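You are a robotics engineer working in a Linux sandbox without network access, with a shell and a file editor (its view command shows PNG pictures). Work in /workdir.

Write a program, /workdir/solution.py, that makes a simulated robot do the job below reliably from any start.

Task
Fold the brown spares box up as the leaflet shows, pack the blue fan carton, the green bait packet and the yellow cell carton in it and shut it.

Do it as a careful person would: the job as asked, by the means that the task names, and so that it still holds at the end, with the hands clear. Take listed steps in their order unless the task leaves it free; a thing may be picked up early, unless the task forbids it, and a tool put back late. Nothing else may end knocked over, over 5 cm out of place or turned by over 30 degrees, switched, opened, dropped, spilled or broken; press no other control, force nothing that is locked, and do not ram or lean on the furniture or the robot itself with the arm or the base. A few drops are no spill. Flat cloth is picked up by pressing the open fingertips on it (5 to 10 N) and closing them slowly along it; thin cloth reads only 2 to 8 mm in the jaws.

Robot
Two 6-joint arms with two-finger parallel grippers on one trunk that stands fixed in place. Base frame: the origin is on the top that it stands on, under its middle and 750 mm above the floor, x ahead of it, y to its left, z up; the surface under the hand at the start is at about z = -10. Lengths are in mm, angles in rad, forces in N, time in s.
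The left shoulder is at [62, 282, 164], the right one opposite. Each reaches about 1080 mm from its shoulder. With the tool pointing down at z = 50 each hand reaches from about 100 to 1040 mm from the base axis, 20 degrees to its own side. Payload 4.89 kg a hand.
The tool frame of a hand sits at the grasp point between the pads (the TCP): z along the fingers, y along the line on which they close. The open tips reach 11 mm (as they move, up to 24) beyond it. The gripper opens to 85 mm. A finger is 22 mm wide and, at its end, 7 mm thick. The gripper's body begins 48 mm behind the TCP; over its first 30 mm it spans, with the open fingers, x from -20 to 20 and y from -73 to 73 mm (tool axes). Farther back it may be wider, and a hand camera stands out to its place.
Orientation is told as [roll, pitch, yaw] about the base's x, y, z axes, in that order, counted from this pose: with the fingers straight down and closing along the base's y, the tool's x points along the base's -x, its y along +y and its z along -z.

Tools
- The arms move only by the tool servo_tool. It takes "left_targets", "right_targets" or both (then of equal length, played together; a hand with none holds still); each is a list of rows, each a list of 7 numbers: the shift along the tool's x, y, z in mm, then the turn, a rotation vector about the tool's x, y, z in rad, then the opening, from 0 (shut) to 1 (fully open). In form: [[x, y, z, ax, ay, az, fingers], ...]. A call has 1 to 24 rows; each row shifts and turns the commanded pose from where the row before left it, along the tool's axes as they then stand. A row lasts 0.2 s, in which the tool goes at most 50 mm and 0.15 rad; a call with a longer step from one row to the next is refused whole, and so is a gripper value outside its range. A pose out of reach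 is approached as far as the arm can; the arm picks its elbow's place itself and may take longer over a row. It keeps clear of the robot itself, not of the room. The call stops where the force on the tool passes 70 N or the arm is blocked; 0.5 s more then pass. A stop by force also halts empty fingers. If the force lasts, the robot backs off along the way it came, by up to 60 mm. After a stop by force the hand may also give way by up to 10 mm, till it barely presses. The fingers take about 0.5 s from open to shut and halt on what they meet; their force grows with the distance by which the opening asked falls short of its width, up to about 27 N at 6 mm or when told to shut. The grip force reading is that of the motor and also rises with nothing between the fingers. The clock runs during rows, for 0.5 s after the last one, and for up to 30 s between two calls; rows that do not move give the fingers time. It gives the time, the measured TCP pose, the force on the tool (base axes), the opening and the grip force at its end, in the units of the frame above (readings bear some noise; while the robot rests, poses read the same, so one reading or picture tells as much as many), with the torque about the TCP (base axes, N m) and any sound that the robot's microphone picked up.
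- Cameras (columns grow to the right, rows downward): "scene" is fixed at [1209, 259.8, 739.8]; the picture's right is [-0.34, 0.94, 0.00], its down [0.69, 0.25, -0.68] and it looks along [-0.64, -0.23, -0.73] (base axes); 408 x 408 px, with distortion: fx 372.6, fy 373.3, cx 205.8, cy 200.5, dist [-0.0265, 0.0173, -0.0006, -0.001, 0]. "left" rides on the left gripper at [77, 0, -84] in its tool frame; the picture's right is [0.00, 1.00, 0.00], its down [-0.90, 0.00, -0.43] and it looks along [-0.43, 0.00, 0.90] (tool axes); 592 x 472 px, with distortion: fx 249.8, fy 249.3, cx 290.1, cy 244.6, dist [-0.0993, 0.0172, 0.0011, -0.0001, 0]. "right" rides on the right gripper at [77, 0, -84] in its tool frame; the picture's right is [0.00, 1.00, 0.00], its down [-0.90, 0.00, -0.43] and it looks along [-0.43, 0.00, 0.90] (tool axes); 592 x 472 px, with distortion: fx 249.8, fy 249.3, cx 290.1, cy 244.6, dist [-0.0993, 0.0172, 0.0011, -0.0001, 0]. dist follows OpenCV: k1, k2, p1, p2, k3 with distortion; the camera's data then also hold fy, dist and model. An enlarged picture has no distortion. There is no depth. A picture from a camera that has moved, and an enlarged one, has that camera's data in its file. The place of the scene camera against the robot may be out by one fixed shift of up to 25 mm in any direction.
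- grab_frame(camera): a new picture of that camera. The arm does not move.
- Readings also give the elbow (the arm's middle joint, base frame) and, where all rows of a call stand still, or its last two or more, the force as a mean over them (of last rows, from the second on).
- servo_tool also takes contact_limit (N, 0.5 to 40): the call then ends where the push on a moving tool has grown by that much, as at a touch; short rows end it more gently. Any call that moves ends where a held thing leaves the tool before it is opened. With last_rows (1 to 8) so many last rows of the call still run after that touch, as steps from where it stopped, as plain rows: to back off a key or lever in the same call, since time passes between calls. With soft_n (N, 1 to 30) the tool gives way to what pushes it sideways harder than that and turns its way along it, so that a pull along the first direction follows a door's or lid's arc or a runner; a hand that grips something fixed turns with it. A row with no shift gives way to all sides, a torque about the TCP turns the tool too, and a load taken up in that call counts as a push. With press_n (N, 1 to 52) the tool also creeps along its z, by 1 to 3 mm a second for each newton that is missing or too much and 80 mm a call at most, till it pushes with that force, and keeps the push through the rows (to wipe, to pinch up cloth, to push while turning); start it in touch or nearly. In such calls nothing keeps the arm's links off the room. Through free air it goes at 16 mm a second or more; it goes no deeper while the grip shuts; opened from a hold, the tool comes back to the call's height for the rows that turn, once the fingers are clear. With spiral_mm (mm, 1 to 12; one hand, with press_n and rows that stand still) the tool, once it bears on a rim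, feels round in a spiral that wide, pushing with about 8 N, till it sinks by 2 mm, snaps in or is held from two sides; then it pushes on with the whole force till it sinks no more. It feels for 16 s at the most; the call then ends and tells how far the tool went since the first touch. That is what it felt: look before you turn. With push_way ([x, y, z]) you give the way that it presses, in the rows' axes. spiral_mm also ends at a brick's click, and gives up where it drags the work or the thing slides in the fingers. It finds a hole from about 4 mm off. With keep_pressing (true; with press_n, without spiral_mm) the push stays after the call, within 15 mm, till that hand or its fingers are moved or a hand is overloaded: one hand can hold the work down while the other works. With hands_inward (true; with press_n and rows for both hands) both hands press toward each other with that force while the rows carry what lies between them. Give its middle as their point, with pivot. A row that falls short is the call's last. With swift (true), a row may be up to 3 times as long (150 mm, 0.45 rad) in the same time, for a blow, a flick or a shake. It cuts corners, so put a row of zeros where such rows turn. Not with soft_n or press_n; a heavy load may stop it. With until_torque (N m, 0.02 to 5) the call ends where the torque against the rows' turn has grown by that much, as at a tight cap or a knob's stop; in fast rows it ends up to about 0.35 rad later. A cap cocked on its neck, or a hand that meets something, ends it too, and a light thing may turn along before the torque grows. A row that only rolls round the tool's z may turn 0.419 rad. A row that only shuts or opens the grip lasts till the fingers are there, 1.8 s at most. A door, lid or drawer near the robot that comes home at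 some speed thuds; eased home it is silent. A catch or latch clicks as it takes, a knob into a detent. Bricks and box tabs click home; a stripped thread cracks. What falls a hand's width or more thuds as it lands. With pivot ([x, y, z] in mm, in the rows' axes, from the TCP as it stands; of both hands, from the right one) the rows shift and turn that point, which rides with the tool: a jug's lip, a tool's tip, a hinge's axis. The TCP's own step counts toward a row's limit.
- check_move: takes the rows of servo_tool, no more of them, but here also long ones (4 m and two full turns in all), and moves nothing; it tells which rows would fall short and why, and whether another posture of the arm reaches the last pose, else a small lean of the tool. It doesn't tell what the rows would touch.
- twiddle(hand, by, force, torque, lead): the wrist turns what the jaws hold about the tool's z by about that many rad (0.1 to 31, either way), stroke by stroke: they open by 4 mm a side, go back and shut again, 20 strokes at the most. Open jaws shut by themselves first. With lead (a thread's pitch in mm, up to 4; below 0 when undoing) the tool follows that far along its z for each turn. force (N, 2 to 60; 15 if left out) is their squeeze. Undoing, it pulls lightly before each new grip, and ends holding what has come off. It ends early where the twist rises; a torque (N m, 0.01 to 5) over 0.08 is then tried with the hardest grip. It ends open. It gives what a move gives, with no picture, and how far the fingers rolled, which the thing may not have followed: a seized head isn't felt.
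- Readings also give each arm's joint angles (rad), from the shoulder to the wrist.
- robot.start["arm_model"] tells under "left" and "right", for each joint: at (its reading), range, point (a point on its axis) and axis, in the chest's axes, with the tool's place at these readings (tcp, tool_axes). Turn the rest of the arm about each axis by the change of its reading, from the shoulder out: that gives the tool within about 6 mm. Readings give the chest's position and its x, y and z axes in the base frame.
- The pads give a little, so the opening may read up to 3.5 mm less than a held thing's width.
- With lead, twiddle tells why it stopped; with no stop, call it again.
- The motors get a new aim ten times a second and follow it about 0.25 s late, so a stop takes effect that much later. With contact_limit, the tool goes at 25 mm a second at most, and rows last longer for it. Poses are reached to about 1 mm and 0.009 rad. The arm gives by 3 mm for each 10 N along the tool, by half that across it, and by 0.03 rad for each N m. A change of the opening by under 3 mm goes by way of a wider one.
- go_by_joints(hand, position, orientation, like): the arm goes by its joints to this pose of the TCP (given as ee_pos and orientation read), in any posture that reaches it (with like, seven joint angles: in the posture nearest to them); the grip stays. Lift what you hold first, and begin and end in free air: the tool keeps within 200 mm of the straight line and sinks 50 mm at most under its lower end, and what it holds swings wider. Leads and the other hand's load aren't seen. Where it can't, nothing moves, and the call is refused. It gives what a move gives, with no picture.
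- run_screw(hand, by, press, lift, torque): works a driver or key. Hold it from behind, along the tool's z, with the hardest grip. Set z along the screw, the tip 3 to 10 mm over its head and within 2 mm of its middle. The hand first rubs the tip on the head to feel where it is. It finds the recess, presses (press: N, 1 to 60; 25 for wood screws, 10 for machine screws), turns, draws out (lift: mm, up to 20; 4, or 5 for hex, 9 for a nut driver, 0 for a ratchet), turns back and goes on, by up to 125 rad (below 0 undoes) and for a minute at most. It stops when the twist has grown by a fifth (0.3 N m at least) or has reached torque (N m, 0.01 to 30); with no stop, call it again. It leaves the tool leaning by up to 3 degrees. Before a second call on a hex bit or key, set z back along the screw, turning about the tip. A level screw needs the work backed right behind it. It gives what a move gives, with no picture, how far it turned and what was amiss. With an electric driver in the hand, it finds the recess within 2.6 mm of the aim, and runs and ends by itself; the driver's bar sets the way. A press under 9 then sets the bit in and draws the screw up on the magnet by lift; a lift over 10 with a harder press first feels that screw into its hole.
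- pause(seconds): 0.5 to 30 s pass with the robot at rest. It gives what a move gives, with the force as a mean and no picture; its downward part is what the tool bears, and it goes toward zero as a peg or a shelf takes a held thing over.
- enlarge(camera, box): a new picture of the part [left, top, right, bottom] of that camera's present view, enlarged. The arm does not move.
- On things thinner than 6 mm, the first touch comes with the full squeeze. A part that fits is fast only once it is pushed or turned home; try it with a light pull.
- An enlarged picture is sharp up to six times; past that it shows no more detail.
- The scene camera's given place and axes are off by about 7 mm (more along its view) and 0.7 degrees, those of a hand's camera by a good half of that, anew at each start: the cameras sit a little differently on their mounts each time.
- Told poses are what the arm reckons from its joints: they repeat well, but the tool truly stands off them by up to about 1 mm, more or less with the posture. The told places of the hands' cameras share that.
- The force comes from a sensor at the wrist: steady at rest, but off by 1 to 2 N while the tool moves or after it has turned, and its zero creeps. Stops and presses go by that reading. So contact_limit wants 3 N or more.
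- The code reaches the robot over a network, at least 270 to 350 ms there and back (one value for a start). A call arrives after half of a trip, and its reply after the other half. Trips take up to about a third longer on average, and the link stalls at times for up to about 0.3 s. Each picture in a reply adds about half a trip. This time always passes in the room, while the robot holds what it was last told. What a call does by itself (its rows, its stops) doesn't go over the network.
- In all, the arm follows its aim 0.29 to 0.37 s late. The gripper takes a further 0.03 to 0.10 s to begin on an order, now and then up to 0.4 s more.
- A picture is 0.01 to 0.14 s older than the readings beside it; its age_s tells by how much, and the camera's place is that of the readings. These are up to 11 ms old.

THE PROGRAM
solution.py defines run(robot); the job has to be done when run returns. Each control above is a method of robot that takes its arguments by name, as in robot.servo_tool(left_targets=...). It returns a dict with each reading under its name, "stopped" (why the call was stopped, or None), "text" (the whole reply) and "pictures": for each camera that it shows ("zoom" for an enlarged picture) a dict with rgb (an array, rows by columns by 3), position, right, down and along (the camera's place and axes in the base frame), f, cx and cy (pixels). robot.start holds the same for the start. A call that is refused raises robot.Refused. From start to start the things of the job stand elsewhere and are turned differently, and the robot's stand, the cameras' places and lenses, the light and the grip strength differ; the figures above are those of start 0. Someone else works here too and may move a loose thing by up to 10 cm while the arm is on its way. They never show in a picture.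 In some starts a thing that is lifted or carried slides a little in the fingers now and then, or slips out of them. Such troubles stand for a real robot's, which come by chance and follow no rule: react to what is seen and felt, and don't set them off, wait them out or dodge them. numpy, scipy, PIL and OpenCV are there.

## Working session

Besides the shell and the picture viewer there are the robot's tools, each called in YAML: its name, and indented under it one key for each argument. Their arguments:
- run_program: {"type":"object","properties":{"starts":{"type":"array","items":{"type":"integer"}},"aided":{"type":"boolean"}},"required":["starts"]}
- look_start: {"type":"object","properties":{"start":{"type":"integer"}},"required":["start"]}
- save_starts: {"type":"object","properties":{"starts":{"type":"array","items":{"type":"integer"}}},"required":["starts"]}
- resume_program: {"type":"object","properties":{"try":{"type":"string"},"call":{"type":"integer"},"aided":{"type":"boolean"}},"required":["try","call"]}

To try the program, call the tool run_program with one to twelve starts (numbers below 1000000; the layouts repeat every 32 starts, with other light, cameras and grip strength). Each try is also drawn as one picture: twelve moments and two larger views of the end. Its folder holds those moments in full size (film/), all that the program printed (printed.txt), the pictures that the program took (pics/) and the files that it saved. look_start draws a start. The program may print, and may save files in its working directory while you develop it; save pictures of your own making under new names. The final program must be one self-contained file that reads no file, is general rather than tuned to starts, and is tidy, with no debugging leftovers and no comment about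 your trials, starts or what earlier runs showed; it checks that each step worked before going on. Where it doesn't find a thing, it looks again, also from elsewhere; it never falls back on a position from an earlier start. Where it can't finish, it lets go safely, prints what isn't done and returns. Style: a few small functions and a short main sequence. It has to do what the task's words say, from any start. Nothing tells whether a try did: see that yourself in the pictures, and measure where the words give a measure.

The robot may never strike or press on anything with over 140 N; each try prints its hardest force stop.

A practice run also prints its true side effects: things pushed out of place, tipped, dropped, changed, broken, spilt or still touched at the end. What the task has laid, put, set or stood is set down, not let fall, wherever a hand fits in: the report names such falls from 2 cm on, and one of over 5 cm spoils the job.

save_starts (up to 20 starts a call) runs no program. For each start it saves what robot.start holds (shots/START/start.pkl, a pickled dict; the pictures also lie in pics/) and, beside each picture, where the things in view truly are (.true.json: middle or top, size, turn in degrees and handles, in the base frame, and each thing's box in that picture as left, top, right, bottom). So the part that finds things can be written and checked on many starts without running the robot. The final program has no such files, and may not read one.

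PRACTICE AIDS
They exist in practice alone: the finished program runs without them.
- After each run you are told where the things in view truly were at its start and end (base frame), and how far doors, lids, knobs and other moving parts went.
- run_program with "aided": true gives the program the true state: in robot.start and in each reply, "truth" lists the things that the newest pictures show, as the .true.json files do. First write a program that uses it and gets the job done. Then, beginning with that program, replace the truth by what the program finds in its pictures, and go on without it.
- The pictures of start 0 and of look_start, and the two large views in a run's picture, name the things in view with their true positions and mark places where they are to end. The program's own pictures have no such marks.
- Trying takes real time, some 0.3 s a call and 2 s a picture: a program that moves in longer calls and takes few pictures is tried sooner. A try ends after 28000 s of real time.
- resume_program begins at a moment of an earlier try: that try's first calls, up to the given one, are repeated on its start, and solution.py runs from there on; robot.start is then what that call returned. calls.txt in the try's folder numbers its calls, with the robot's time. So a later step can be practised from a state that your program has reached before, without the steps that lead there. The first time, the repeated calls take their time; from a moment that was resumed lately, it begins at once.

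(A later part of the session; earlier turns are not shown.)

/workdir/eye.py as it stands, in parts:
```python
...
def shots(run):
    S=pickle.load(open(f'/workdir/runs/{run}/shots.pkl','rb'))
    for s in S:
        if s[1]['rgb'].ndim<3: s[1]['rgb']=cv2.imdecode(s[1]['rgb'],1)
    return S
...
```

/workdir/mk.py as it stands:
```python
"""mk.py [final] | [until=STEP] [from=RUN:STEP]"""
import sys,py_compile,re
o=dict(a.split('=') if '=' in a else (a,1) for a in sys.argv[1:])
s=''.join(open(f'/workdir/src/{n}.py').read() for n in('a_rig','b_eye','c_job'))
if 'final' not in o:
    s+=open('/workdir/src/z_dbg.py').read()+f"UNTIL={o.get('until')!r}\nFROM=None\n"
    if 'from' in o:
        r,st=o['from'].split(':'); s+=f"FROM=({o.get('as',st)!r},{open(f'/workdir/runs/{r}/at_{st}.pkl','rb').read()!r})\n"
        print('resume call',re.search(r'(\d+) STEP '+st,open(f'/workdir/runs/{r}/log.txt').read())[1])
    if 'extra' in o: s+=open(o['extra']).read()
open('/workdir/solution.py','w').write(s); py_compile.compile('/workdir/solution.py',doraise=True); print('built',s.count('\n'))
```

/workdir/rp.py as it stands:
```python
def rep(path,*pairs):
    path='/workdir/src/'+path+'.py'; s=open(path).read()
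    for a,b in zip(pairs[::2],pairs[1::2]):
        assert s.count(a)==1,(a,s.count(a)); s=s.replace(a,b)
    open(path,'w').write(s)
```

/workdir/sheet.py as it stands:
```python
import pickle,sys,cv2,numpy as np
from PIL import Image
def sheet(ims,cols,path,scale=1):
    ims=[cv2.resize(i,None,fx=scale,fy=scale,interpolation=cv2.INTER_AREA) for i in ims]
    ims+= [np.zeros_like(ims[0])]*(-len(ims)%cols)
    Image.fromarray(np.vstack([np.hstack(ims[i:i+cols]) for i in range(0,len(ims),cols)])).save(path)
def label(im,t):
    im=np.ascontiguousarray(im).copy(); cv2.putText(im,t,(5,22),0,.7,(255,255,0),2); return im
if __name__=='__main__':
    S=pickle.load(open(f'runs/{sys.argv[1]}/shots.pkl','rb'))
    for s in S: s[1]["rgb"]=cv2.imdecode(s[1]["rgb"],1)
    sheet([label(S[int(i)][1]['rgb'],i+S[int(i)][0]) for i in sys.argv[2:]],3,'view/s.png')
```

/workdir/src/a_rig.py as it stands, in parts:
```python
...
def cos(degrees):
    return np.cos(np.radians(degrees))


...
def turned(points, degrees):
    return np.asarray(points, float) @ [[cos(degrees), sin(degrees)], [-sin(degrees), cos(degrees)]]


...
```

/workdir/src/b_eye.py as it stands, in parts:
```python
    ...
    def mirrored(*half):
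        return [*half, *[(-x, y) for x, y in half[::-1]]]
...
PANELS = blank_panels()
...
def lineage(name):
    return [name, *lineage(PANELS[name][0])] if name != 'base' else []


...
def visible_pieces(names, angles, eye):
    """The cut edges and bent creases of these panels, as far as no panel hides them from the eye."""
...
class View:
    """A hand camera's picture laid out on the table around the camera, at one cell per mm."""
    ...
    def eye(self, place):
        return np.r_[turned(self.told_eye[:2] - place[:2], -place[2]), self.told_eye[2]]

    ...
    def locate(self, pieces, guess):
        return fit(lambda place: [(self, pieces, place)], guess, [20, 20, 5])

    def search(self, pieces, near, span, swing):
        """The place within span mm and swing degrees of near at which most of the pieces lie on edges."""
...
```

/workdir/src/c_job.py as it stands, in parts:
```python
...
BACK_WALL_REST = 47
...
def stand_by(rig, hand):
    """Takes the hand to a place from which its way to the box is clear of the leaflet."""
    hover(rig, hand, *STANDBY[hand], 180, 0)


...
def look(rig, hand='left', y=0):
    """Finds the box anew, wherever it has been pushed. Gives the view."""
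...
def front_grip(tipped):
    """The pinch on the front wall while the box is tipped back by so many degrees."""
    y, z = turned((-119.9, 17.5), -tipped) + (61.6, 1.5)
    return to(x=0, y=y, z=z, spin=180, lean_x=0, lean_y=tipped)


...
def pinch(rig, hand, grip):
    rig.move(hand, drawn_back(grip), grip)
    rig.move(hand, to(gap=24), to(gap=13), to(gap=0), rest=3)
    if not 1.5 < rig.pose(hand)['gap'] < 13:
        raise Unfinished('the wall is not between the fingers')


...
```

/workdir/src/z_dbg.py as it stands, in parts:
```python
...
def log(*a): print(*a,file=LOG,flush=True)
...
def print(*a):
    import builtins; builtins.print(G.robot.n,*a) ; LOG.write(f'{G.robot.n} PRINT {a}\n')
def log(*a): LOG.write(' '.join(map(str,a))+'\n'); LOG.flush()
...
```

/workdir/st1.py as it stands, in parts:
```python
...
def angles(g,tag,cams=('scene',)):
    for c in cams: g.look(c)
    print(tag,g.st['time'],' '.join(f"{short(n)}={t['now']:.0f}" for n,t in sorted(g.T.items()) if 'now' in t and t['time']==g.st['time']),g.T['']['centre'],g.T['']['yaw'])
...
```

```bash
cd /workdir; sed -n '19,200p' runs/060_start55/log.txt | cut -c1-150
```

```text
28 raise_back_wall l(147.9 1.1 -57.2) g0 F3
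29 raise_back_wall l(148.1 1.0 -9.2) g0 F2 l=5 bw=6
30 raise_back_wall l(143.2 0.7 27.6) g0 F2 l=10 bw=11 lf=2
31 raise_back_wall l(129.6 0.5 62.1) g0 F1 l=12 bw=19
32 raise_back_wall l(106.4 0.4 91.8) g0 F1 bw=34
33 raise_back_wall l(76.6 0.3 114.9) g0 F2 bw=50
34 raise_back_wall l(42.7 0.2 128.6) g0 F1 bw=66
35 raise_back_wall l(5.4 -0.0 133.9) g0 F2 l=10 bw=82
36 raise_back_wall l(-19.7 0.2 131.7) g0 F2 l=13 bw=91
39 raise_back_wall l(204.4 0.5 200.0) g0 F2 l=1 bw=46
40 let_go r(0.7 -59.1 18.8) g40 F1
41 let_go r(0.9 -59.4 111.3) g44 F2
41 STEP tip_back 579 215
42 hover r(481.3 -99.5 340.2) g85 F1
44 hover l(755.1 211.1 179.8) g85 F1
45 LOOK 4 [732.4 132.  -20.4] err [ 1.4  2.  -0.4] q 0.26 0.25 0.29 0.29
46 pinch l(-0.2 -58.6 19.6) g45 F1
47 pinch l(-0.4 -58.5 19.5) g10 F1 iw=95 box=(732,132,-20,0)
48 slide l(-0.6 -54.8 35.8) g10 F2 box=(730,113,-20,8)
49 slide l(-0.7 -49.1 51.2) g10 F1 box=(731,96,-20,16)
50 slide l(-0.9 -41.7 66.1) g10 F1 bw=44 box=(731,80,-20,24)
51 slide l(-0.3 -32.3 79.0) g10 F2 box=(733,65,-20,31)
52 slide l(-0.3 -20.0 91.4) g10 F2 box=(734,52,-20,39)
53 slide l(-0.2 -8.0 100.9) g10 F2 bw=46 box=(737,39,-20,46)
54 let_go l(0.0 -7.3 101.2) g40 F3
55 let_go l(-0.3 60.3 163.4) g44 F3
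55 STEP fold_lid_edges 610 252
56 hover l(756.0 203.1 179.4) g85 F2
57 LOOK 5 [728.3  21.6 -20. ] err [ -7.7 -17.4  -0. ] q 0.34 0.34
58 hold r(0.3 134.9 149.2) g0 F2
59 press r(0.9 135.5 15.8) g0 F2
60 press r(-0.4 135.2 3.9) g0 F32
61 lift_edge l(57.2 -1.5 8.2) g0 F0
62 lift_edge l(49.3 -0.9 -0.2) g0 F15
63 lift_edge l(38.4 -0.4 25.3) g0 F13 rlw=44
64 fold_over l(-23.5 -0.7 12.9) g0 F3 rlw=163
66 fold_over l(43.2 -0.3 80.1) g0 F1 rlw=97
67 hover l(754.6 265.7 179.6) g85 F2
68 BEND right wing 97 true 97.4
69 lift_edge l(56.9 -0.3 8.1) g0 F1
70 lift_edge l(46.1 0.0 -4.1) g0 F5
71 lift_edge l(33.8 -0.3 21.4) g0 F11 llw=46
72 fold_over l(-26.9 0.2 12.4) g0 F3 llw=164
74 fold_over l(38.6 -0.4 80.4) g0 F1 llw=98
75 hover l(754.6 265.8 180.1) g85 F1
76 BEND left wing 99 true 97.6
78 lift_edge l(57.1 -0.2 8.4) g0 F2
79 lift_edge l(47.0 -0.2 -3.2) g0 F5
80 lift_edge l(38.8 -0.2 20.3) g0 F12 lf=41
81 fold_over l(6.1 -0.5 28.2) g0 F3 lf=100
83 fold_over l(42.1 -0.4 80.1) g0 F1 lf=54
85 hover l(754.8 374.0 180.2) g85 F2
86 BEND flap 53 true 53.5
87 fold_lid_edges r(-1.7 132.0 149.9) g0 F1 box=(736,37,-20,46)
87 STEP stand_up 720 442
88 hover r(479.7 -99.8 340.1) g85 F1
89 hover l(755.4 204.2 180.5) g85 F2
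90 LOOK 9 [738.3  49.  -22. ] err [ 2.3 12.  -2. ] q 0.3 0.29 0.22 0.24
91 pinch l(-0.1 -7.3 101.7) g45 F3 bw=44 box=(735,36,-20,44)
92 pinch l(0.4 -7.5 101.9) g0 F3
92 PRINT ('Could not stand the box up again: the wall is not between the fingers.',)
93 withdraw l(0.1 -7.3 170.6) g0 F3
94 hover l(559.5 399.0 249.5) g85 F1
95 withdraw r(-183.7 -234.7 339.9) g85 F1
96 hover r(479.9 -99.6 339.9) g85 F1
97 hover r(479.9 -99.6 339.9) g85 F1
98 hover l(755.6 231.1 180.1) g85 F2
99 LOOK 10 [724.6  16.  -19.8] err [-10.4 -20.    0.2] q 0.22 0.25
100 pinch l(0.7 -7.1 100.9) g45 F2
101 pinch l(0.6 -7.2 100.6) g10 F4 bw=46 box=(734,33,-20,46)
102 slide l(0.0 -19.9 90.5) g10 F4 box=(737,51,-20,38)
103 slide l(0.3 -32.2 78.2) g10 F3 bw=44 box=(736,64,-20,30)
104 slide l(-0.2 -40.8 65.0) g10 F4 box=(734,80,-20,22)
105 slide l(-0.3 -49.4 51.0) g10 F1 box=(733,95,-20,15)
106 slide l(-0.1 -54.5 35.0) g10 F2 box=(733,112,-20,7)
107 slide l(-0.0 -58.7 21.2) g10 F8 box=(733,129,-20,0)
108 let_go l(0.5 -58.7 18.6) g40 F1
109 let_go l(0.2 -58.7 111.5) g44 F2
109 PRINT ('Not done: pack the three things; shut the lid',)
END 501 {'wt': 86, 'iw': 95, 'fw': 89, 'rfe': 90, 'lfe': 90, 'rs': 90, 'ls': 90, 'l': 1, 'lbe': 92, 'bw': 44, 'rbe': 92, 'llw': 98, 'rlw': 97, 'box': 
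```

```bash
cd /workdir && cat eye.py t7.py; python - <<'E'
from rp import rep
rep('b_eye',"""    panels = {
""","""    panels = {
        'base': (None, mirrored((81.5, 61.6), (81.5, -61.6))),
""","'back wall': ('base',","'back wall': (None,","if name != 'base' else []","if name else []")
rep('a_rig',"self.place, self.angles, self.tipped, self.clear_from = np.zeros(3), {}, 0, 0","self.place, self.angles, self.clear_from = np.zeros(3), {}, 0")
rep('c_job',"""    level = [name for name in PANELS if not rig.tipped or 'back wall' in lineage(name)]
    steady = [name for name in level if all(rig.angles.get(link, 0) in (0, 90) for link in lineage(name))]
""","""    steady = [name for name in PANELS if all(link == 'base' or rig.angles.get(link, 0) in (0, 90) for link in lineage(name))]
""","""    stand_by(rig, 'right')
    look(rig, y=110 * bool(rig.tipped))
    pinch(rig, 'left', front_grip(rig.tipped))
    for tipped in np.linspace(rig.tipped, angle, 7)[1:]:
""","""    start = BACK_WALL_REST - angle
    stand_by(rig, 'right')
    look(rig, y=110 * bool(start))
    pinch(rig, 'left', front_grip(start))
    for tipped in np.linspace(start, angle, 7)[1:]:
""","rig.tipped, rig.angles['back wall'] = angle, BACK_WALL_REST - angle","rig.angles.update({'base': angle, 'back wall': start})",
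"BACK_WALL_REST = 47","BACK_WALL_REST = 46")
E
python mk.py
```

```text
import pickle,glob,time,sys
exec(''.join(open(f'/workdir/src/{n}.py').read() for n in('a_rig','b_eye','c_job')))
from sheet import sheet,label
np.set_printoptions(suppress=True,precision=2,linewidth=200)
def shots(run):
    S=pickle.load(open(f'/workdir/runs/{run}/shots.pkl','rb'))
    for s in S:
        if s[1]['rgb'].ndim<3: s[1]['rgb']=cv2.imdecode(s[1]['rgb'],1)
    return S
def tplace(T,n=''): return np.array([*T[n]['centre'][:2],T[n]['yaw']])
def tangles(T): return {n.replace('lid flap','flap').replace('lid wing','wing'):t['now'] for n,t in T.items() if 'now' in t}
def overlay(v,pieces,place,c,R=290,s=1.5,base=None):
    im=v.rgb if base is None else base
    c0=v.cells(np.array([[*c,0.]]),place)[0].astype(int)-R
    im=np.pad(im,((400,400),(400,400),(0,0)))[c0[0]+400:c0[0]+400+2*R,c0[1]+400:c0[1]+400+2*R]
    im=cv2.resize(im,None,fx=s,fy=s,interpolation=cv2.INTER_CUBIC)
    if pieces is not None:
        for p in (v.cells(pieces.mean(1),place)-c0+.5)*s: cv2.circle(im,(int(p[1]*16-8),int(p[0]*16-8)),12,(255,0,255),-1,cv2.LINE_AA,4)
    return im
from eye import *
def one(run):
    out=[]; L=open(f'runs/{run}/log.txt').read()
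    steps=[(int(n),s) for n,s in re.findall(r'(\d+) STEP (\w+)',L)]; B=dict(re.findall(r'(\d+) BEND ([a-z ]+) ',L))
    for tag,p,T,t in shots(run):
        if tag!='look': continue
        st=[s for n,s in steps if n<=p['n']][-1]
        v=View(p,p['mount']); A=p['angles']; tp=tplace(T) if T['']['time']==t else np.r_[T['inside']['top'][:2]-turned((0,1.7),T['inside']['yaw']),T['inside']['yaw']]
        steady=[n for n in PANELS if all(A.get(k,0) in(0,90) for k in lineage(n))]
        P=visible_pieces(steady,A,v.eye(tp)); m=lambda x:[(v,P,x)]
        x,q=fit(m,tp+[2,-2,.7],[20,20,5]); x2,q2=fit(m,v.search(P,tp+[30,-50,5],120,24),[20,20,5]); q3=fit(m,v.search(P,tp+[0,0,60],120,24),[20,20,5])[1]
        b=B.get(str(p['n']))
        out.append((st+' '+(b or ''),x-tp,q,abs(x2-tp).max() if q2>q else 0,q3,(v.bend(b,A,x),round(tangles(T)[b])) if b else None))
    return out
if __name__=='__main__':
    from multiprocessing import Pool
    O=sum(Pool(2).map(one,[d[5:] for d in glob.glob(f'runs/{sys.argv[1]}*')]),[])
    for tag in dict.fromkeys(o[0] for o in O):
        o=[o for o in O if o[0]==tag]; E=np.array([k[1] for k in o])
        print(tag,abs(E).max(0).round(1),f'q{min(k[2] for k in o):.2f} srch{max(k[3] for k in o):.0f} false{max(k[4] for k in o):.2f}',*['%d/%d'%k[5] for k in o if k[5] and 'lid' in tag])
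built 914
```

```bash
cd /workdir && cat > t11.py <<'E'
"""offline looks: error with and without the base's own edges"""
from eye import *
def truth(T,t):
    k='' if T['']['time']==t else 'inside'; b=T[k]; tilt=T['']['tilt'] if T['']['time']==t else 0
    if k: return np.r_[b['top'][:2]-turned((0,1.7),b['yaw']),b['yaw']]
    return np.r_[b['centre'][:2]-turned((0,61.6*(1-cos(tilt))),b['yaw']),b['yaw']]
def one(run):
    out=[]; L=open(f'runs/{run}/log.txt').read()
    steps=[(int(n),s) for n,s in re.findall(r'(\d+) STEP (\w+)',L)]
    for tag,p,T,t in shots(run):
        if tag!='view_box': continue
        st=[s for n,s in steps if n<p['n']][-1]; A=p['angles']
        if run<'061' and T['']['tilt']>30: A['base']=46; st+=str(p['n'])
        elif not re.search(rf"\n{p['n']} LOOK",L) and not A.get('base'): continue
        v=View(p,p['mount']); tp=truth(T,t); r=[]
        for skip in ('base',''):
            steady=[n for n in PANELS if n!=skip and all(k=='base' or A.get(k,0) in(0,90) for k in lineage(n))]
            P=visible_pieces(steady,A,v.eye(tp))
            x,q=v.locate(P,tp+[2,-2,.7]); x2,q2=v.locate(P,v.search(P,tp+[30,-50,5],120,24))
            e=(x2 if q2>q else x)-tp; r.append(np.r_[turned(e[:2],-tp[2]),e[2],max(q,q2)])
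        out.append((st+' '+p['hand'][0],r))
    return out
if __name__=='__main__':
    from multiprocessing import Pool
    O=sum(Pool(2).map(one,[d[5:] for a in sys.argv[1:] for d in glob.glob(f'runs/{a}*')]),[])
    np.set_printoptions(precision=1)
    for tag in dict.fromkeys(o[0] for o in O):
        E=np.array([o[1] for o in O if o[0]==tag])
        print(tag,len(E),*[f'| {E[:,i,:2].mean(0)} {abs(E[:,i,:3]).max(0)} q{E[:,i,3].min():.2f}' for i in(0,1)])
E
time OMP_NUM_THREADS=1 python t11.py 057 060
```

```text
lay_out l 15 | [ 0.4 -0.5] [2.6 2.4 0.6] q0.36 | [ 0.4 -0.5] [2.6 2.4 0.6] q0.36
fold_first_side l 11 | [ 0.3 -0.2] [2.7 2.1 0.5] q0.28 | [ 0.3 -0.2] [2.7 2.2 0.5] q0.28
turn_blank l 22 | [ 0.1 -0.1] [2.9 2.6 0.6] q0.34 | [ 0.2 -0.1] [2.8 2.5 0.6] q0.33
fold_second_side l 11 | [0.1 0.5] [1.4 2.  0.3] q0.24 | [0.2 0.5] [1.9 2.  0.3] q0.25
fold_front r 11 | [ 0.  -0.5] [1.5 1.9 0.8] q0.24 | [ 0.2 -0.5] [1.6 1.9 0.8] q0.24
square_back_ears r 11 | [-0.4 -0.2] [1.8 1.4 0.6] q0.27 | [ 0.3 -0.2] [2.2 1.4 0.9] q0.25
fold_lid_edges l 11 | [0.2 1.6] [2.1 3.2 0.5] q0.32 | [0.7 1.7] [2.2 3.3 0.6] q0.29
raise_back_wall r 12 | [0.  0.3] [3.6 1.2 0.6] q0.29 | [-0.7  0.4] [2.3 1.4 0.5] q0.27
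raise_back_wall l 12 | [0.3 1.7] [4.9 4.4 1.2] q0.23 | [0.4 2.1] [3.6 5.7 2.2] q0.21
pack_items l 44 | [0.5 1.8] [2.8 3.7 0.6] q0.24 | [1.  1.3] [2.5 3.2 0.7] q0.24
shut_lid r 11 | [1.  0.1] [2.8 1.2 0.7] q0.28 | [1.  0.8] [2.9 1.8 0.5] q0.28
tip_back l 1 | [1.2 2.4] [1.2 2.4 0.4] q0.30 | [0.5 2.6] [0.5 2.6 0.1] q0.30
fold_lid_edges57 l 1 | [-1.   0.4] [1.  0.4 0.1] q0.31 | [-0.5  0.7] [0.5 0.7 0.2] q0.32
fold_lid_edges68 l 1 | [-0.8 -0. ] [0.8 0.  0.2] q0.32 | [-1. -0.] [1.  0.  0.3] q0.29
fold_lid_edges76 l 1 | [-1.3 -0.1] [1.3 0.1 0.5] q0.31 | [-1.5 -0.1] [1.5 0.1 0.4] q0.28
fold_lid_edges86 l 1 | [-2.6 -0.1] [2.6 0.1 0.6] q0.25 | [-4.1  0.5] [4.1 0.5 0.1] q0.26
stand_up90 l 1 | [-0.4 -2.7] [0.4 2.7 1.6] q0.25 | [-1.8  1.1] [1.8 1.1 0.2] q0.28
stand_up99 l 1 | [-2.1 -0.7] [2.1 0.7 0.2] q0.28 | [-1.7 -0.7] [1.7 0.7 0.2] q0.30
real	1m0.747s
user	1m53.506s
sys	0m1.671s
```

```bash
cd /workdir; mkdir -p old/v61; cp src/*.py old/v61
```

```text
(no output)
```

run_program:
  starts: [32,33,34,36,37,38,40,41,42,46,47,48]
  aided: true

```text
start 32: the program ran to its end; ended at 1005 s after 317 calls; force stops 0; side effects: none; picture: runs/061_start32/film.png
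truly, at the start (base frame, mm): brown spares box middle [769.0, 53.0, -8.0], turned 124.0 degrees; blue fan carton middle [430.0, -56.0, 11.0], turned 11.0 degrees; brown spares box inside top [767.0, 52.0, -7.0], turned 124.0 degrees; green bait packet middle [409.0, 27.0, 11.0], turned 14.0 degrees; yellow cell carton middle [389.0, 109.0, 12.0], turned 17.0 degrees; box leaflet middle [647.0, -333.0, 123.0], turned 177.0 degrees; brown spares box left lid wing middle [683.0, -117.0, -8.0], turned to 0.0 degrees (shut 90.0, open 0.0); brown spares box left back ear middle [757.0, -80.0, -8.0], turned to 0.0 degrees (shut 90.0, open 0.0); brown spares box lid flap middle [571.0, -79.0, -8.0], turned to 0.0 degrees (shut 90.0, open 0.0); brown spares box lid middle [633.0, -38.0, -8.0], turned to -0.0 degrees (shut 90.0, open 0.0); brown spares box back wall middle [699.0, 6.0, -8.0], turned to -0.0 degrees (shut 90.0, open 0.0); brown spares box left side middle [827.0, -33.0, -8.0], turned to -0.0 degrees (shut 90.0, open 0.0); brown spares box right side middle [711.0, 140.0, -8.0], turned to -0.0 degrees (shut 90.0, open 0.0); brown spares box right front ear middle [783.0, 188.0, -8.0], turned to -0.0 degrees (shut 90.0, open 0.0); brown spares box right lid wing middle [579.0, 38.0, -8.0], turned to 0.0 degrees (shut 90.0, open 0.0); brown spares box right back ear middle [641.0, 93.0, -8.0], turned to 0.0 degrees (shut 90.0, open 0.0)
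truly, at the end (base frame, mm): brown spares box middle [730.0, 123.0, -8.0], turned -20.0 degrees; blue fan carton middle [695.0, 120.0, 2.0], turned -21.0 degrees; brown spares box inside top [731.0, 125.0, -7.0], turned -20.0 degrees; green bait packet middle [768.0, 139.0, 2.0], turned -110.0 degrees; yellow cell carton middle [759.0, 92.0, 3.0], turned -110.0 degrees; brown spares box wall top middle [710.0, 68.0, 37.0], turned to 85.0 degrees (shut 90.0, open 0.0); brown spares box back wall middle [752.0, 182.0, 14.0], turned to 87.2 degrees (shut 90.0, open 0.0); brown spares box lid middle [733.0, 130.0, 37.0], turned to 92.3 degrees (shut 90.0, open 0.0); brown spares box lid flap middle [713.0, 76.0, 19.0], turned to 86.7 degrees (shut 90.0, open 0.0); brown spares box front wall middle [709.0, 65.0, 14.0], turned to 89.4 degrees (shut 90.0, open 0.0); brown spares box inner wall middle [711.0, 72.0, 15.0], turned to 94.4 degrees (shut 90.0, open 0.0); brown spares box right back ear middle [803.0, 158.0, 14.0], turned to 89.4 degrees (shut 90.0, open 0.0); brown spares box left back ear middle [698.0, 197.0, 14.0], turned to 89.4 degrees (shut 90.0, open 0.0); brown spares box right lid wing middle [802.0, 101.0, 21.0], turned to 96.4 degrees (shut 90.0, open 0.0); brown spares box left lid wing middle [661.0, 153.0, 21.0], turned to 96.9 degrees (shut 90.0, open 0.0); brown spares box right side middle [807.0, 95.0, 14.0], turned to 89.8 degrees (shut 90.0, open 0.0)
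truly, parts that move: brown spares box left lid wing turns from 90 (shut) to 0 (open) degrees: 0 at the start, 0 to 163.8 on the way, 96.9 at the end; brown spares box left back ear turns from 90 (shut) to 0 (open) degrees: 0 at the start, -55.3 to 156 on the way, 89.4 at the end; brown spares box lid flap turns from 90 (shut) to 0 (open) degrees: 0 at the start, 0 to 106.1 on the way, 86.7 at the end; brown spares box lid turns from 90 (shut) to 0 (open) degrees: -0 at the start, -0.5 to 92.4 on the way, 92.3 at the end; brown spares box back wall turns from 90 (shut) to 0 (open) degrees: -0 at the start, -0.3 to 90.6 on the way, 87.2 at the end; brown spares box left side turns from 90 (shut) to 0 (open) degrees: -0 at the start, -0 to 153.5 on the way, 89.9 at the end; brown spares box right side turns from 90 (shut) to 0 (open) degrees: -0 at the start, -0 to 152.2 on the way, 89.8 at the end; brown spares box right front ear turns from 90 (shut) to 0 (open) degrees: -0 at the start, -50.8 to 136.6 on the way, 89.6 at the end
317 The box is folded, packed and shut.

start 33: the program ran to its end; ended at 966 s after 316 calls; force stops 0; side effects: none; picture: runs/061_start33/film.png
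truly, at the start (base frame, mm): brown spares box middle [773.0, 38.0, -8.0], turned -112.0 degrees; blue fan carton middle [290.0, -6.0, 11.0], turned -65.0 degrees; brown spares box inside top [775.0, 38.0, -7.0], turned -112.0 degrees; green bait packet middle [365.0, 35.0, 11.0], turned -62.0 degrees; yellow cell carton middle [440.0, 75.0, 12.0], turned -58.0 degrees; box leaflet middle [746.0, -364.0, 123.0], turned 160.0 degrees; brown spares box right side middle [734.0, -58.0, -8.0], turned to -0.0 degrees (shut 90.0, open 0.0); brown spares box right back ear middle [811.0, -90.0, -8.0], turned to 0.0 degrees (shut 90.0, open 0.0); brown spares box left front ear middle [732.0, 167.0, -8.0], turned to -0.0 degrees (shut 90.0, open 0.0); brown spares box inner wall middle [648.0, 90.0, -8.0], turned to 0.0 degrees (shut 90.0, open 0.0); brown spares box right front ear middle [653.0, -25.0, -8.0], turned to -0.0 degrees (shut 90.0, open 0.0); brown spares box wall top middle [671.0, 80.0, -8.0], turned to -0.0 degrees (shut 90.0, open 0.0); brown spares box right lid wing middle [891.0, -111.0, -8.0], turned to 0.0 degrees (shut 90.0, open 0.0); brown spares box front wall middle [695.0, 70.0, -8.0], turned to -0.0 degrees (shut 90.0, open 0.0); brown spares box left side middle [813.0, 135.0, -8.0], turned to -0.0 degrees (shut 90.0, open 0.0); brown spares box back wall middle [851.0, 6.0, -8.0], turned to -0.0 degrees (shut 90.0, open 0.0)
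truly, at the end (base frame, mm): brown spares box middle [732.0, 124.0, -8.0], turned -19.0 degrees; blue fan carton middle [694.0, 123.0, 2.0], turned -110.0 degrees; brown spares box inside top [733.0, 125.0, -7.0], turned -19.0 degrees; green bait packet middle [770.0, 139.0, 2.0], turned -110.0 degrees; yellow cell carton middle [760.0, 94.0, 3.0], turned -109.0 degrees; brown spares box wall top middle [713.0, 69.0, 37.0], turned to 84.3 degrees (shut 90.0, open 0.0); brown spares box back wall middle [753.0, 183.0, 14.0], turned to 87.2 degrees (shut 90.0, open 0.0); brown spares box lid middle [734.0, 131.0, 37.0], turned to 92.3 degrees (shut 90.0, open 0.0); brown spares box lid flap middle [715.0, 76.0, 19.0], turned to 86.5 degrees (shut 90.0, open 0.0); brown spares box front wall middle [711.0, 66.0, 14.0], turned to 89.4 degrees (shut 90.0, open 0.0); brown spares box inner wall middle [714.0, 72.0, 15.0], turned to 95.4 degrees (shut 90.0, open 0.0); brown spares box right back ear middle [804.0, 160.0, 14.0], turned to 89.4 degrees (shut 90.0, open 0.0); brown spares box left back ear middle [699.0, 198.0, 14.0], turned to 89.4 degrees (shut 90.0, open 0.0); brown spares box right lid wing middle [805.0, 103.0, 21.0], turned to 95.4 degrees (shut 90.0, open 0.0); brown spares box left lid wing middle [663.0, 153.0, 21.0], turned to 96.4 degrees (shut 90.0, open 0.0); brown spares box right side middle [809.0, 97.0, 14.0], turned to 89.7 degrees (shut 90.0, open 0.0)
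truly, parts that move: brown spares box right side turns from 90 (shut) to 0 (open) degrees: -0 at the start, -0 to 147.1 on the way, 89.7 at the end; brown spares box right back ear turns from 90 (shut) to 0 (open) degrees: 0 at the start, -29.9 to 158.9 on the way, 89.4 at the end; brown spares box left front ear turns from 90 (shut) to 0 (open) degrees: -0 at the start, -30.9 to 135.7 on the way, 89.6 at the end; brown spares box inner wall turns from 90 (shut) to 0 (open) degrees: 0 at the start, -1.5 to 109 on the way, 95.4 at the end; brown spares box right front ear turns from 90 (shut) to 0 (open) degrees: -0 at the start, -30 to 136.7 on the way, 89.6 at the end; brown spares box wall top turns from 90 (shut) to 0 (open) degrees: -0 at the start, -0 to 97.8 on the way, 84.3 at the end; brown spares box right lid wing turns from 90 (shut) to 0 (open) degrees: 0 at the start, 0 to 161.5 on the way, 95.4 at the end; brown spares box front wall turns from 90 (shut) to 0 (open) degrees: -0 at the start, -0.1 to 90.5 on the way, 89.4 at the end
316 The box is folded, packed and shut.

start 34: the program ran to its end; ended at 1020 s after 325 calls; force stops 0; side effects: none; picture: runs/061_start34/film.png
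truly, at the start (base frame, mm): brown spares box middle [644.0, -81.0, -8.0], turned -94.0 degrees; blue fan carton middle [436.0, 56.0, 11.0], turned 58.0 degrees; brown spares box inside top [646.0, -81.0, -7.0], turned -94.0 degrees; green bait packet middle [362.0, 96.0, 11.0], turned 62.0 degrees; yellow cell carton middle [287.0, 137.0, 12.0], turned 65.0 degrees; box leaflet middle [683.0, -329.0, 123.0], turned 176.0 degrees; brown spares box right front ear middle [551.0, -179.0, -8.0], turned to -0.0 degrees (shut 90.0, open 0.0); brown spares box right side middle [637.0, -185.0, -8.0], turned to -0.0 degrees (shut 90.0, open 0.0); brown spares box inner wall middle [509.0, -72.0, -8.0], turned to 0.0 degrees (shut 90.0, open 0.0); brown spares box wall top middle [534.0, -74.0, -8.0], turned to -0.0 degrees (shut 90.0, open 0.0); brown spares box front wall middle [560.0, -75.0, -8.0], turned to -0.0 degrees (shut 90.0, open 0.0); brown spares box right back ear middle [721.0, -190.0, -8.0], turned to 0.0 degrees (shut 90.0, open 0.0); brown spares box back wall middle [728.0, -87.0, -8.0], turned to -0.0 degrees (shut 90.0, open 0.0); narrow parts board middle [362.0, 96.0, -4.0], turned 62.0 degrees; brown spares box left front ear middle [565.0, 29.0, -8.0], turned to -0.0 degrees (shut 90.0, open 0.0); brown spares box left side middle [651.0, 23.0, -8.0], turned to -0.0 degrees (shut 90.0, open 0.0)
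truly, at the end (base frame, mm): brown spares box middle [732.0, 123.0, -8.0], turned -20.0 degrees; blue fan carton middle [693.0, 120.0, 2.0], turned 68.0 degrees; brown spares box inside top [732.0, 125.0, -7.0], turned -20.0 degrees; green bait packet middle [769.0, 140.0, 2.0], turned 70.0 degrees; yellow cell carton middle [759.0, 93.0, 3.0], turned 70.0 degrees; brown spares box wall top middle [712.0, 68.0, 37.0], turned to 85.7 degrees (shut 90.0, open 0.0); brown spares box back wall middle [753.0, 182.0, 14.0], turned to 87.2 degrees (shut 90.0, open 0.0); brown spares box lid middle [734.0, 130.0, 37.0], turned to 92.4 degrees (shut 90.0, open 0.0); brown spares box lid flap middle [714.0, 76.0, 19.0], turned to 86.9 degrees (shut 90.0, open 0.0); brown spares box front wall middle [711.0, 65.0, 14.0], turned to 89.4 degrees (shut 90.0, open 0.0); brown spares box inner wall middle [713.0, 72.0, 15.0], turned to 93.5 degrees (shut 90.0, open 0.0); brown spares box left back ear middle [699.0, 197.0, 14.0], turned to 89.4 degrees (shut 90.0, open 0.0); brown spares box right back ear middle [804.0, 159.0, 14.0], turned to 89.4 degrees (shut 90.0, open 0.0); brown spares box left lid wing middle [662.0, 153.0, 21.0], turned to 96.6 degrees (shut 90.0, open 0.0); brown spares box right lid wing middle [804.0, 102.0, 21.0], turned to 96.8 degrees (shut 90.0, open 0.0); brown spares box left side middle [655.0, 151.0, 14.0], turned to 89.7 degrees (shut 90.0, open 0.0)
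truly, parts that move: brown spares box right front ear turns from 90 (shut) to 0 (open) degrees: -0 at the start, -37.7 to 136.6 on the way, 89.6 at the end; brown spares box right side turns from 90 (shut) to 0 (open) degrees: -0 at the start, -0 to 148.9 on the way, 89.6 at the end; brown spares box inner wall turns from 90 (shut) to 0 (open) degrees: 0 at the start, -1.1 to 108.5 on the way, 93.5 at the end; brown spares box wall top turns from 90 (shut) to 0 (open) degrees: -0 at the start, -0 to 98.1 on the way, 85.7 at the end; brown spares box front wall turns from 90 (shut) to 0 (open) degrees: -0 at the start, -0.1 to 90.5 on the way, 89.4 at the end; brown spares box right back ear turns from 90 (shut) to 0 (open) degrees: 0 at the start, -37.6 to 161.1 on the way, 89.4 at the end; brown spares box back wall turns from 90 (shut) to 0 (open) degrees: -0 at the start, -0.2 to 90.6 on the way, 87.2 at the end; brown spares box left front ear turns from 90 (shut) to 0 (open) degrees: -0 at the start, -44 to 134.2 on the way, 89.6 at the end
325 The box is folded, packed and shut.

start 36: the program ran to its end; ended at 1007 s after 327 calls; force stops 0; side effects: none; picture: runs/061_start36/film.png
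truly, at the start (base frame, mm): brown spares box middle [792.0, 39.0, -8.0], turned 38.0 degrees; blue fan carton middle [444.0, 2.0, 11.0], turned 86.0 degrees; brown spares box inside top [791.0, 41.0, -7.0], turned 38.0 degrees; green bait packet middle [359.0, 4.0, 11.0], turned 89.0 degrees; yellow cell carton middle [274.0, 5.0, 12.0], turned 92.0 degrees; box leaflet middle [646.0, -302.0, 123.0], turned 162.0 degrees; brown spares box lid flap middle [646.0, 227.0, -8.0], turned to 0.0 degrees (shut 90.0, open 0.0); brown spares box lid middle [692.0, 168.0, -8.0], turned to -0.0 degrees (shut 90.0, open 0.0); brown spares box left lid wing middle [617.0, 113.0, -8.0], turned to 0.0 degrees (shut 90.0, open 0.0); brown spares box right lid wing middle [764.0, 228.0, -8.0], turned to 0.0 degrees (shut 90.0, open 0.0); brown spares box left front ear middle [764.0, -93.0, -8.0], turned to -0.0 degrees (shut 90.0, open 0.0); brown spares box left side middle [710.0, -25.0, -8.0], turned to -0.0 degrees (shut 90.0, open 0.0); brown spares box back wall middle [741.0, 106.0, -8.0], turned to -0.0 degrees (shut 90.0, open 0.0); brown spares box left back ear middle [659.0, 41.0, -8.0], turned to 0.0 degrees (shut 90.0, open 0.0); brown spares box right back ear middle [823.0, 169.0, -8.0], turned to 0.0 degrees (shut 90.0, open 0.0); narrow parts board middle [359.0, 4.0, -4.0], turned 89.0 degrees
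truly, at the end (base frame, mm): brown spares box middle [732.0, 123.0, -8.0], turned -20.0 degrees; blue fan carton middle [694.0, 120.0, 2.0], turned 70.0 degrees; brown spares box inside top [733.0, 125.0, -7.0], turned -20.0 degrees; green bait packet middle [764.0, 141.0, 2.0], turned 70.0 degrees; yellow cell carton middle [760.0, 91.0, 3.0], turned 70.0 degrees; brown spares box wall top middle [712.0, 68.0, 37.0], turned to 85.4 degrees (shut 90.0, open 0.0); brown spares box back wall middle [753.0, 183.0, 14.0], turned to 87.2 degrees (shut 90.0, open 0.0); brown spares box lid middle [734.0, 130.0, 37.0], turned to 92.3 degrees (shut 90.0, open 0.0); brown spares box lid flap middle [715.0, 76.0, 19.0], turned to 87.0 degrees (shut 90.0, open 0.0); brown spares box front wall middle [711.0, 65.0, 14.0], turned to 89.4 degrees (shut 90.0, open 0.0); brown spares box right back ear middle [804.0, 160.0, 14.0], turned to 89.4 degrees (shut 90.0, open 0.0); brown spares box left back ear middle [699.0, 197.0, 14.0], turned to 89.4 degrees (shut 90.0, open 0.0); brown spares box inner wall middle [714.0, 72.0, 15.0], turned to 93.8 degrees (shut 90.0, open 0.0); brown spares box left lid wing middle [663.0, 153.0, 21.0], turned to 97.5 degrees (shut 90.0, open 0.0); brown spares box right lid wing middle [804.0, 102.0, 21.0], turned to 96.6 degrees (shut 90.0, open 0.0); brown spares box left side middle [655.0, 151.0, 14.0], turned to 90.0 degrees (shut 90.0, open 0.0)
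truly, parts that move: brown spares box lid flap turns from 90 (shut) to 0 (open) degrees: 0 at the start, 0 to 102.9 on the way, 87 at the end; brown spares box lid turns from 90 (shut) to 0 (open) degrees: -0 at the start, -0.5 to 92.4 on the way, 92.3 at the end; brown spares box left lid wing turns from 90 (shut) to 0 (open) degrees: 0 at the start, 0 to 164.9 on the way, 97.5 at the end; brown spares box right lid wing turns from 90 (shut) to 0 (open) degrees: 0 at the start, 0 to 163.2 on the way, 96.6 at the end; brown spares box left front ear turns from 90 (shut) to 0 (open) degrees: -0 at the start, -49.5 to 135.9 on the way, 89.6 at the end; brown spares box left side turns from 90 (shut) to 0 (open) degrees: -0 at the start, -0 to 151.8 on the way, 90 at the end; brown spares box back wall turns from 90 (shut) to 0 (open) degrees: -0 at the start, -0.2 to 90.6 on the way, 87.2 at the end; brown spares box left back ear turns from 90 (shut) to 0 (open) degrees: 0 at the start, -49.5 to 158 on the way, 89.4 at the end
327 The box is folded, packed and shut.

start 37: the program ran to its end; ended at 979 s after 317 calls; force stops 0; side effects: none; picture: runs/061_start37/film.png
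truly, at the start (base frame, mm): brown spares box middle [719.0, 1.0, -8.0], turned -62.0 degrees; blue fan carton middle [427.0, -90.0, 11.0], turned 45.0 degrees; brown spares box inside top [720.0, 2.0, -7.0], turned -62.0 degrees; green bait packet middle [363.0, -34.0, 11.0], turned 49.0 degrees; yellow cell carton middle [299.0, 22.0, 12.0], turned 52.0 degrees; box leaflet middle [665.0, -329.0, 123.0], turned -179.0 degrees; brown spares box left back ear middle [743.0, 132.0, -8.0], turned to 0.0 degrees (shut 90.0, open 0.0); brown spares box left side middle [669.0, 92.0, -8.0], turned to -0.0 degrees (shut 90.0, open 0.0); brown spares box left lid wing middle [820.0, 162.0, -8.0], turned to 0.0 degrees (shut 90.0, open 0.0); brown spares box right front ear middle [692.0, -132.0, -8.0], turned to -0.0 degrees (shut 90.0, open 0.0); brown spares box left front ear middle [593.0, 51.0, -8.0], turned to -0.0 degrees (shut 90.0, open 0.0); brown spares box inner wall middle [599.0, -64.0, -8.0], turned to 0.0 degrees (shut 90.0, open 0.0); brown spares box wall top middle [622.0, -52.0, -8.0], turned to -0.0 degrees (shut 90.0, open 0.0); brown spares box back wall middle [793.0, 41.0, -8.0], turned to -0.0 degrees (shut 90.0, open 0.0); brown spares box front wall middle [644.0, -39.0, -8.0], turned to -0.0 degrees (shut 90.0, open 0.0); brown spares box lid middle [862.0, 78.0, -8.0], turned to -0.0 degrees (shut 90.0, open 0.0)
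truly, at the end (base frame, mm): brown spares box middle [730.0, 126.0, -8.0], turned -20.0 degrees; blue fan carton middle [694.0, 120.0, 2.0], turned 70.0 degrees; brown spares box inside top [730.0, 127.0, -7.0], turned -20.0 degrees; green bait packet middle [767.0, 141.0, 2.0], turned 70.0 degrees; yellow cell carton middle [758.0, 95.0, 3.0], turned 70.0 degrees; brown spares box wall top middle [710.0, 71.0, 37.0], turned to 84.0 degrees (shut 90.0, open 0.0); brown spares box back wall middle [751.0, 185.0, 14.0], turned to 87.2 degrees (shut 90.0, open 0.0); brown spares box lid middle [732.0, 132.0, 37.0], turned to 92.3 degrees (shut 90.0, open 0.0); brown spares box right back ear middle [803.0, 161.0, 14.0], turned to 89.4 degrees (shut 90.0, open 0.0); brown spares box lid flap middle [713.0, 78.0, 19.0], turned to 86.7 degrees (shut 90.0, open 0.0); brown spares box front wall middle [709.0, 68.0, 14.0], turned to 89.4 degrees (shut 90.0, open 0.0); brown spares box left back ear middle [697.0, 200.0, 14.0], turned to 89.4 degrees (shut 90.0, open 0.0); brown spares box inner wall middle [711.0, 74.0, 15.0], turned to 95.5 degrees (shut 90.0, open 0.0); brown spares box right lid wing middle [802.0, 104.0, 21.0], turned to 96.6 degrees (shut 90.0, open 0.0); brown spares box left lid wing middle [661.0, 155.0, 21.0], turned to 97.2 degrees (shut 90.0, open 0.0); brown spares box right side middle [807.0, 98.0, 14.0], turned to 89.7 degrees (shut 90.0, open 0.0)
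truly, parts that move: brown spares box left back ear turns from 90 (shut) to 0 (open) degrees: 0 at the start, -43.6 to 156.3 on the way, 89.4 at the end; brown spares box left side turns from 90 (shut) to 0 (open) degrees: -0 at the start, -0 to 150.3 on the way, 89.7 at the end; brown spares box left lid wing turns from 90 (shut) to 0 (open) degrees: 0 at the start, 0 to 164.6 on the way, 97.2 at the end; brown spares box right front ear turns from 90 (shut) to 0 (open) degrees: -0 at the start, -34.7 to 136.1 on the way, 89.6 at the end; brown spares box left front ear turns from 90 (shut) to 0 (open) degrees: -0 at the start, -43.7 to 134.9 on the way, 89.6 at the end; brown spares box inner wall turns from 90 (shut) to 0 (open) degrees: 0 at the start, 0 to 109.6 on the way, 95.5 at the end; brown spares box wall top turns from 90 (shut) to 0 (open) degrees: -0 at the start, -0 to 98 on the way, 84 at the end; brown spares box back wall turns from 90 (shut) to 0 (open) degrees: -0 at the start, -0.1 to 90.6 on the way, 87.2 at the end
317 The box is folded, packed and shut.

start 38: the program ran to its end; ended at 1060 s after 334 calls; force stops 0; side effects: none; picture: runs/061_start38/film.png
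truly, at the start (base frame, mm): brown spares box middle [675.0, -28.0, -8.0], turned -125.0 degrees; blue fan carton middle [423.0, -9.0, 11.0], turned 41.0 degrees; brown spares box inside top [676.0, -29.0, -7.0], turned -125.0 degrees; green bait packet middle [364.0, 51.0, 11.0], turned 45.0 degrees; yellow cell carton middle [304.0, 112.0, 12.0], turned 48.0 degrees; box leaflet middle [762.0, -347.0, 123.0], turned 159.0 degrees; brown spares box left front ear middle [664.0, 107.0, -8.0], turned to -0.0 degrees (shut 90.0, open 0.0); brown spares box right side middle [615.0, -113.0, -8.0], turned to -0.0 degrees (shut 90.0, open 0.0); brown spares box right back ear middle [683.0, -161.0, -8.0], turned to 0.0 degrees (shut 90.0, open 0.0); brown spares box right front ear middle [544.0, -63.0, -8.0], turned to -0.0 degrees (shut 90.0, open 0.0); brown spares box right lid wing middle [757.0, -200.0, -8.0], turned to 0.0 degrees (shut 90.0, open 0.0); brown spares box inner wall middle [564.0, 50.0, -8.0], turned to 0.0 degrees (shut 90.0, open 0.0); brown spares box back wall middle [744.0, -77.0, -8.0], turned to -0.0 degrees (shut 90.0, open 0.0); brown spares box left side middle [735.0, 57.0, -8.0], turned to -0.0 degrees (shut 90.0, open 0.0); brown spares box wall top middle [585.0, 35.0, -8.0], turned to -0.0 degrees (shut 90.0, open 0.0); brown spares box front wall middle [606.0, 21.0, -8.0], turned to -0.0 degrees (shut 90.0, open 0.0)
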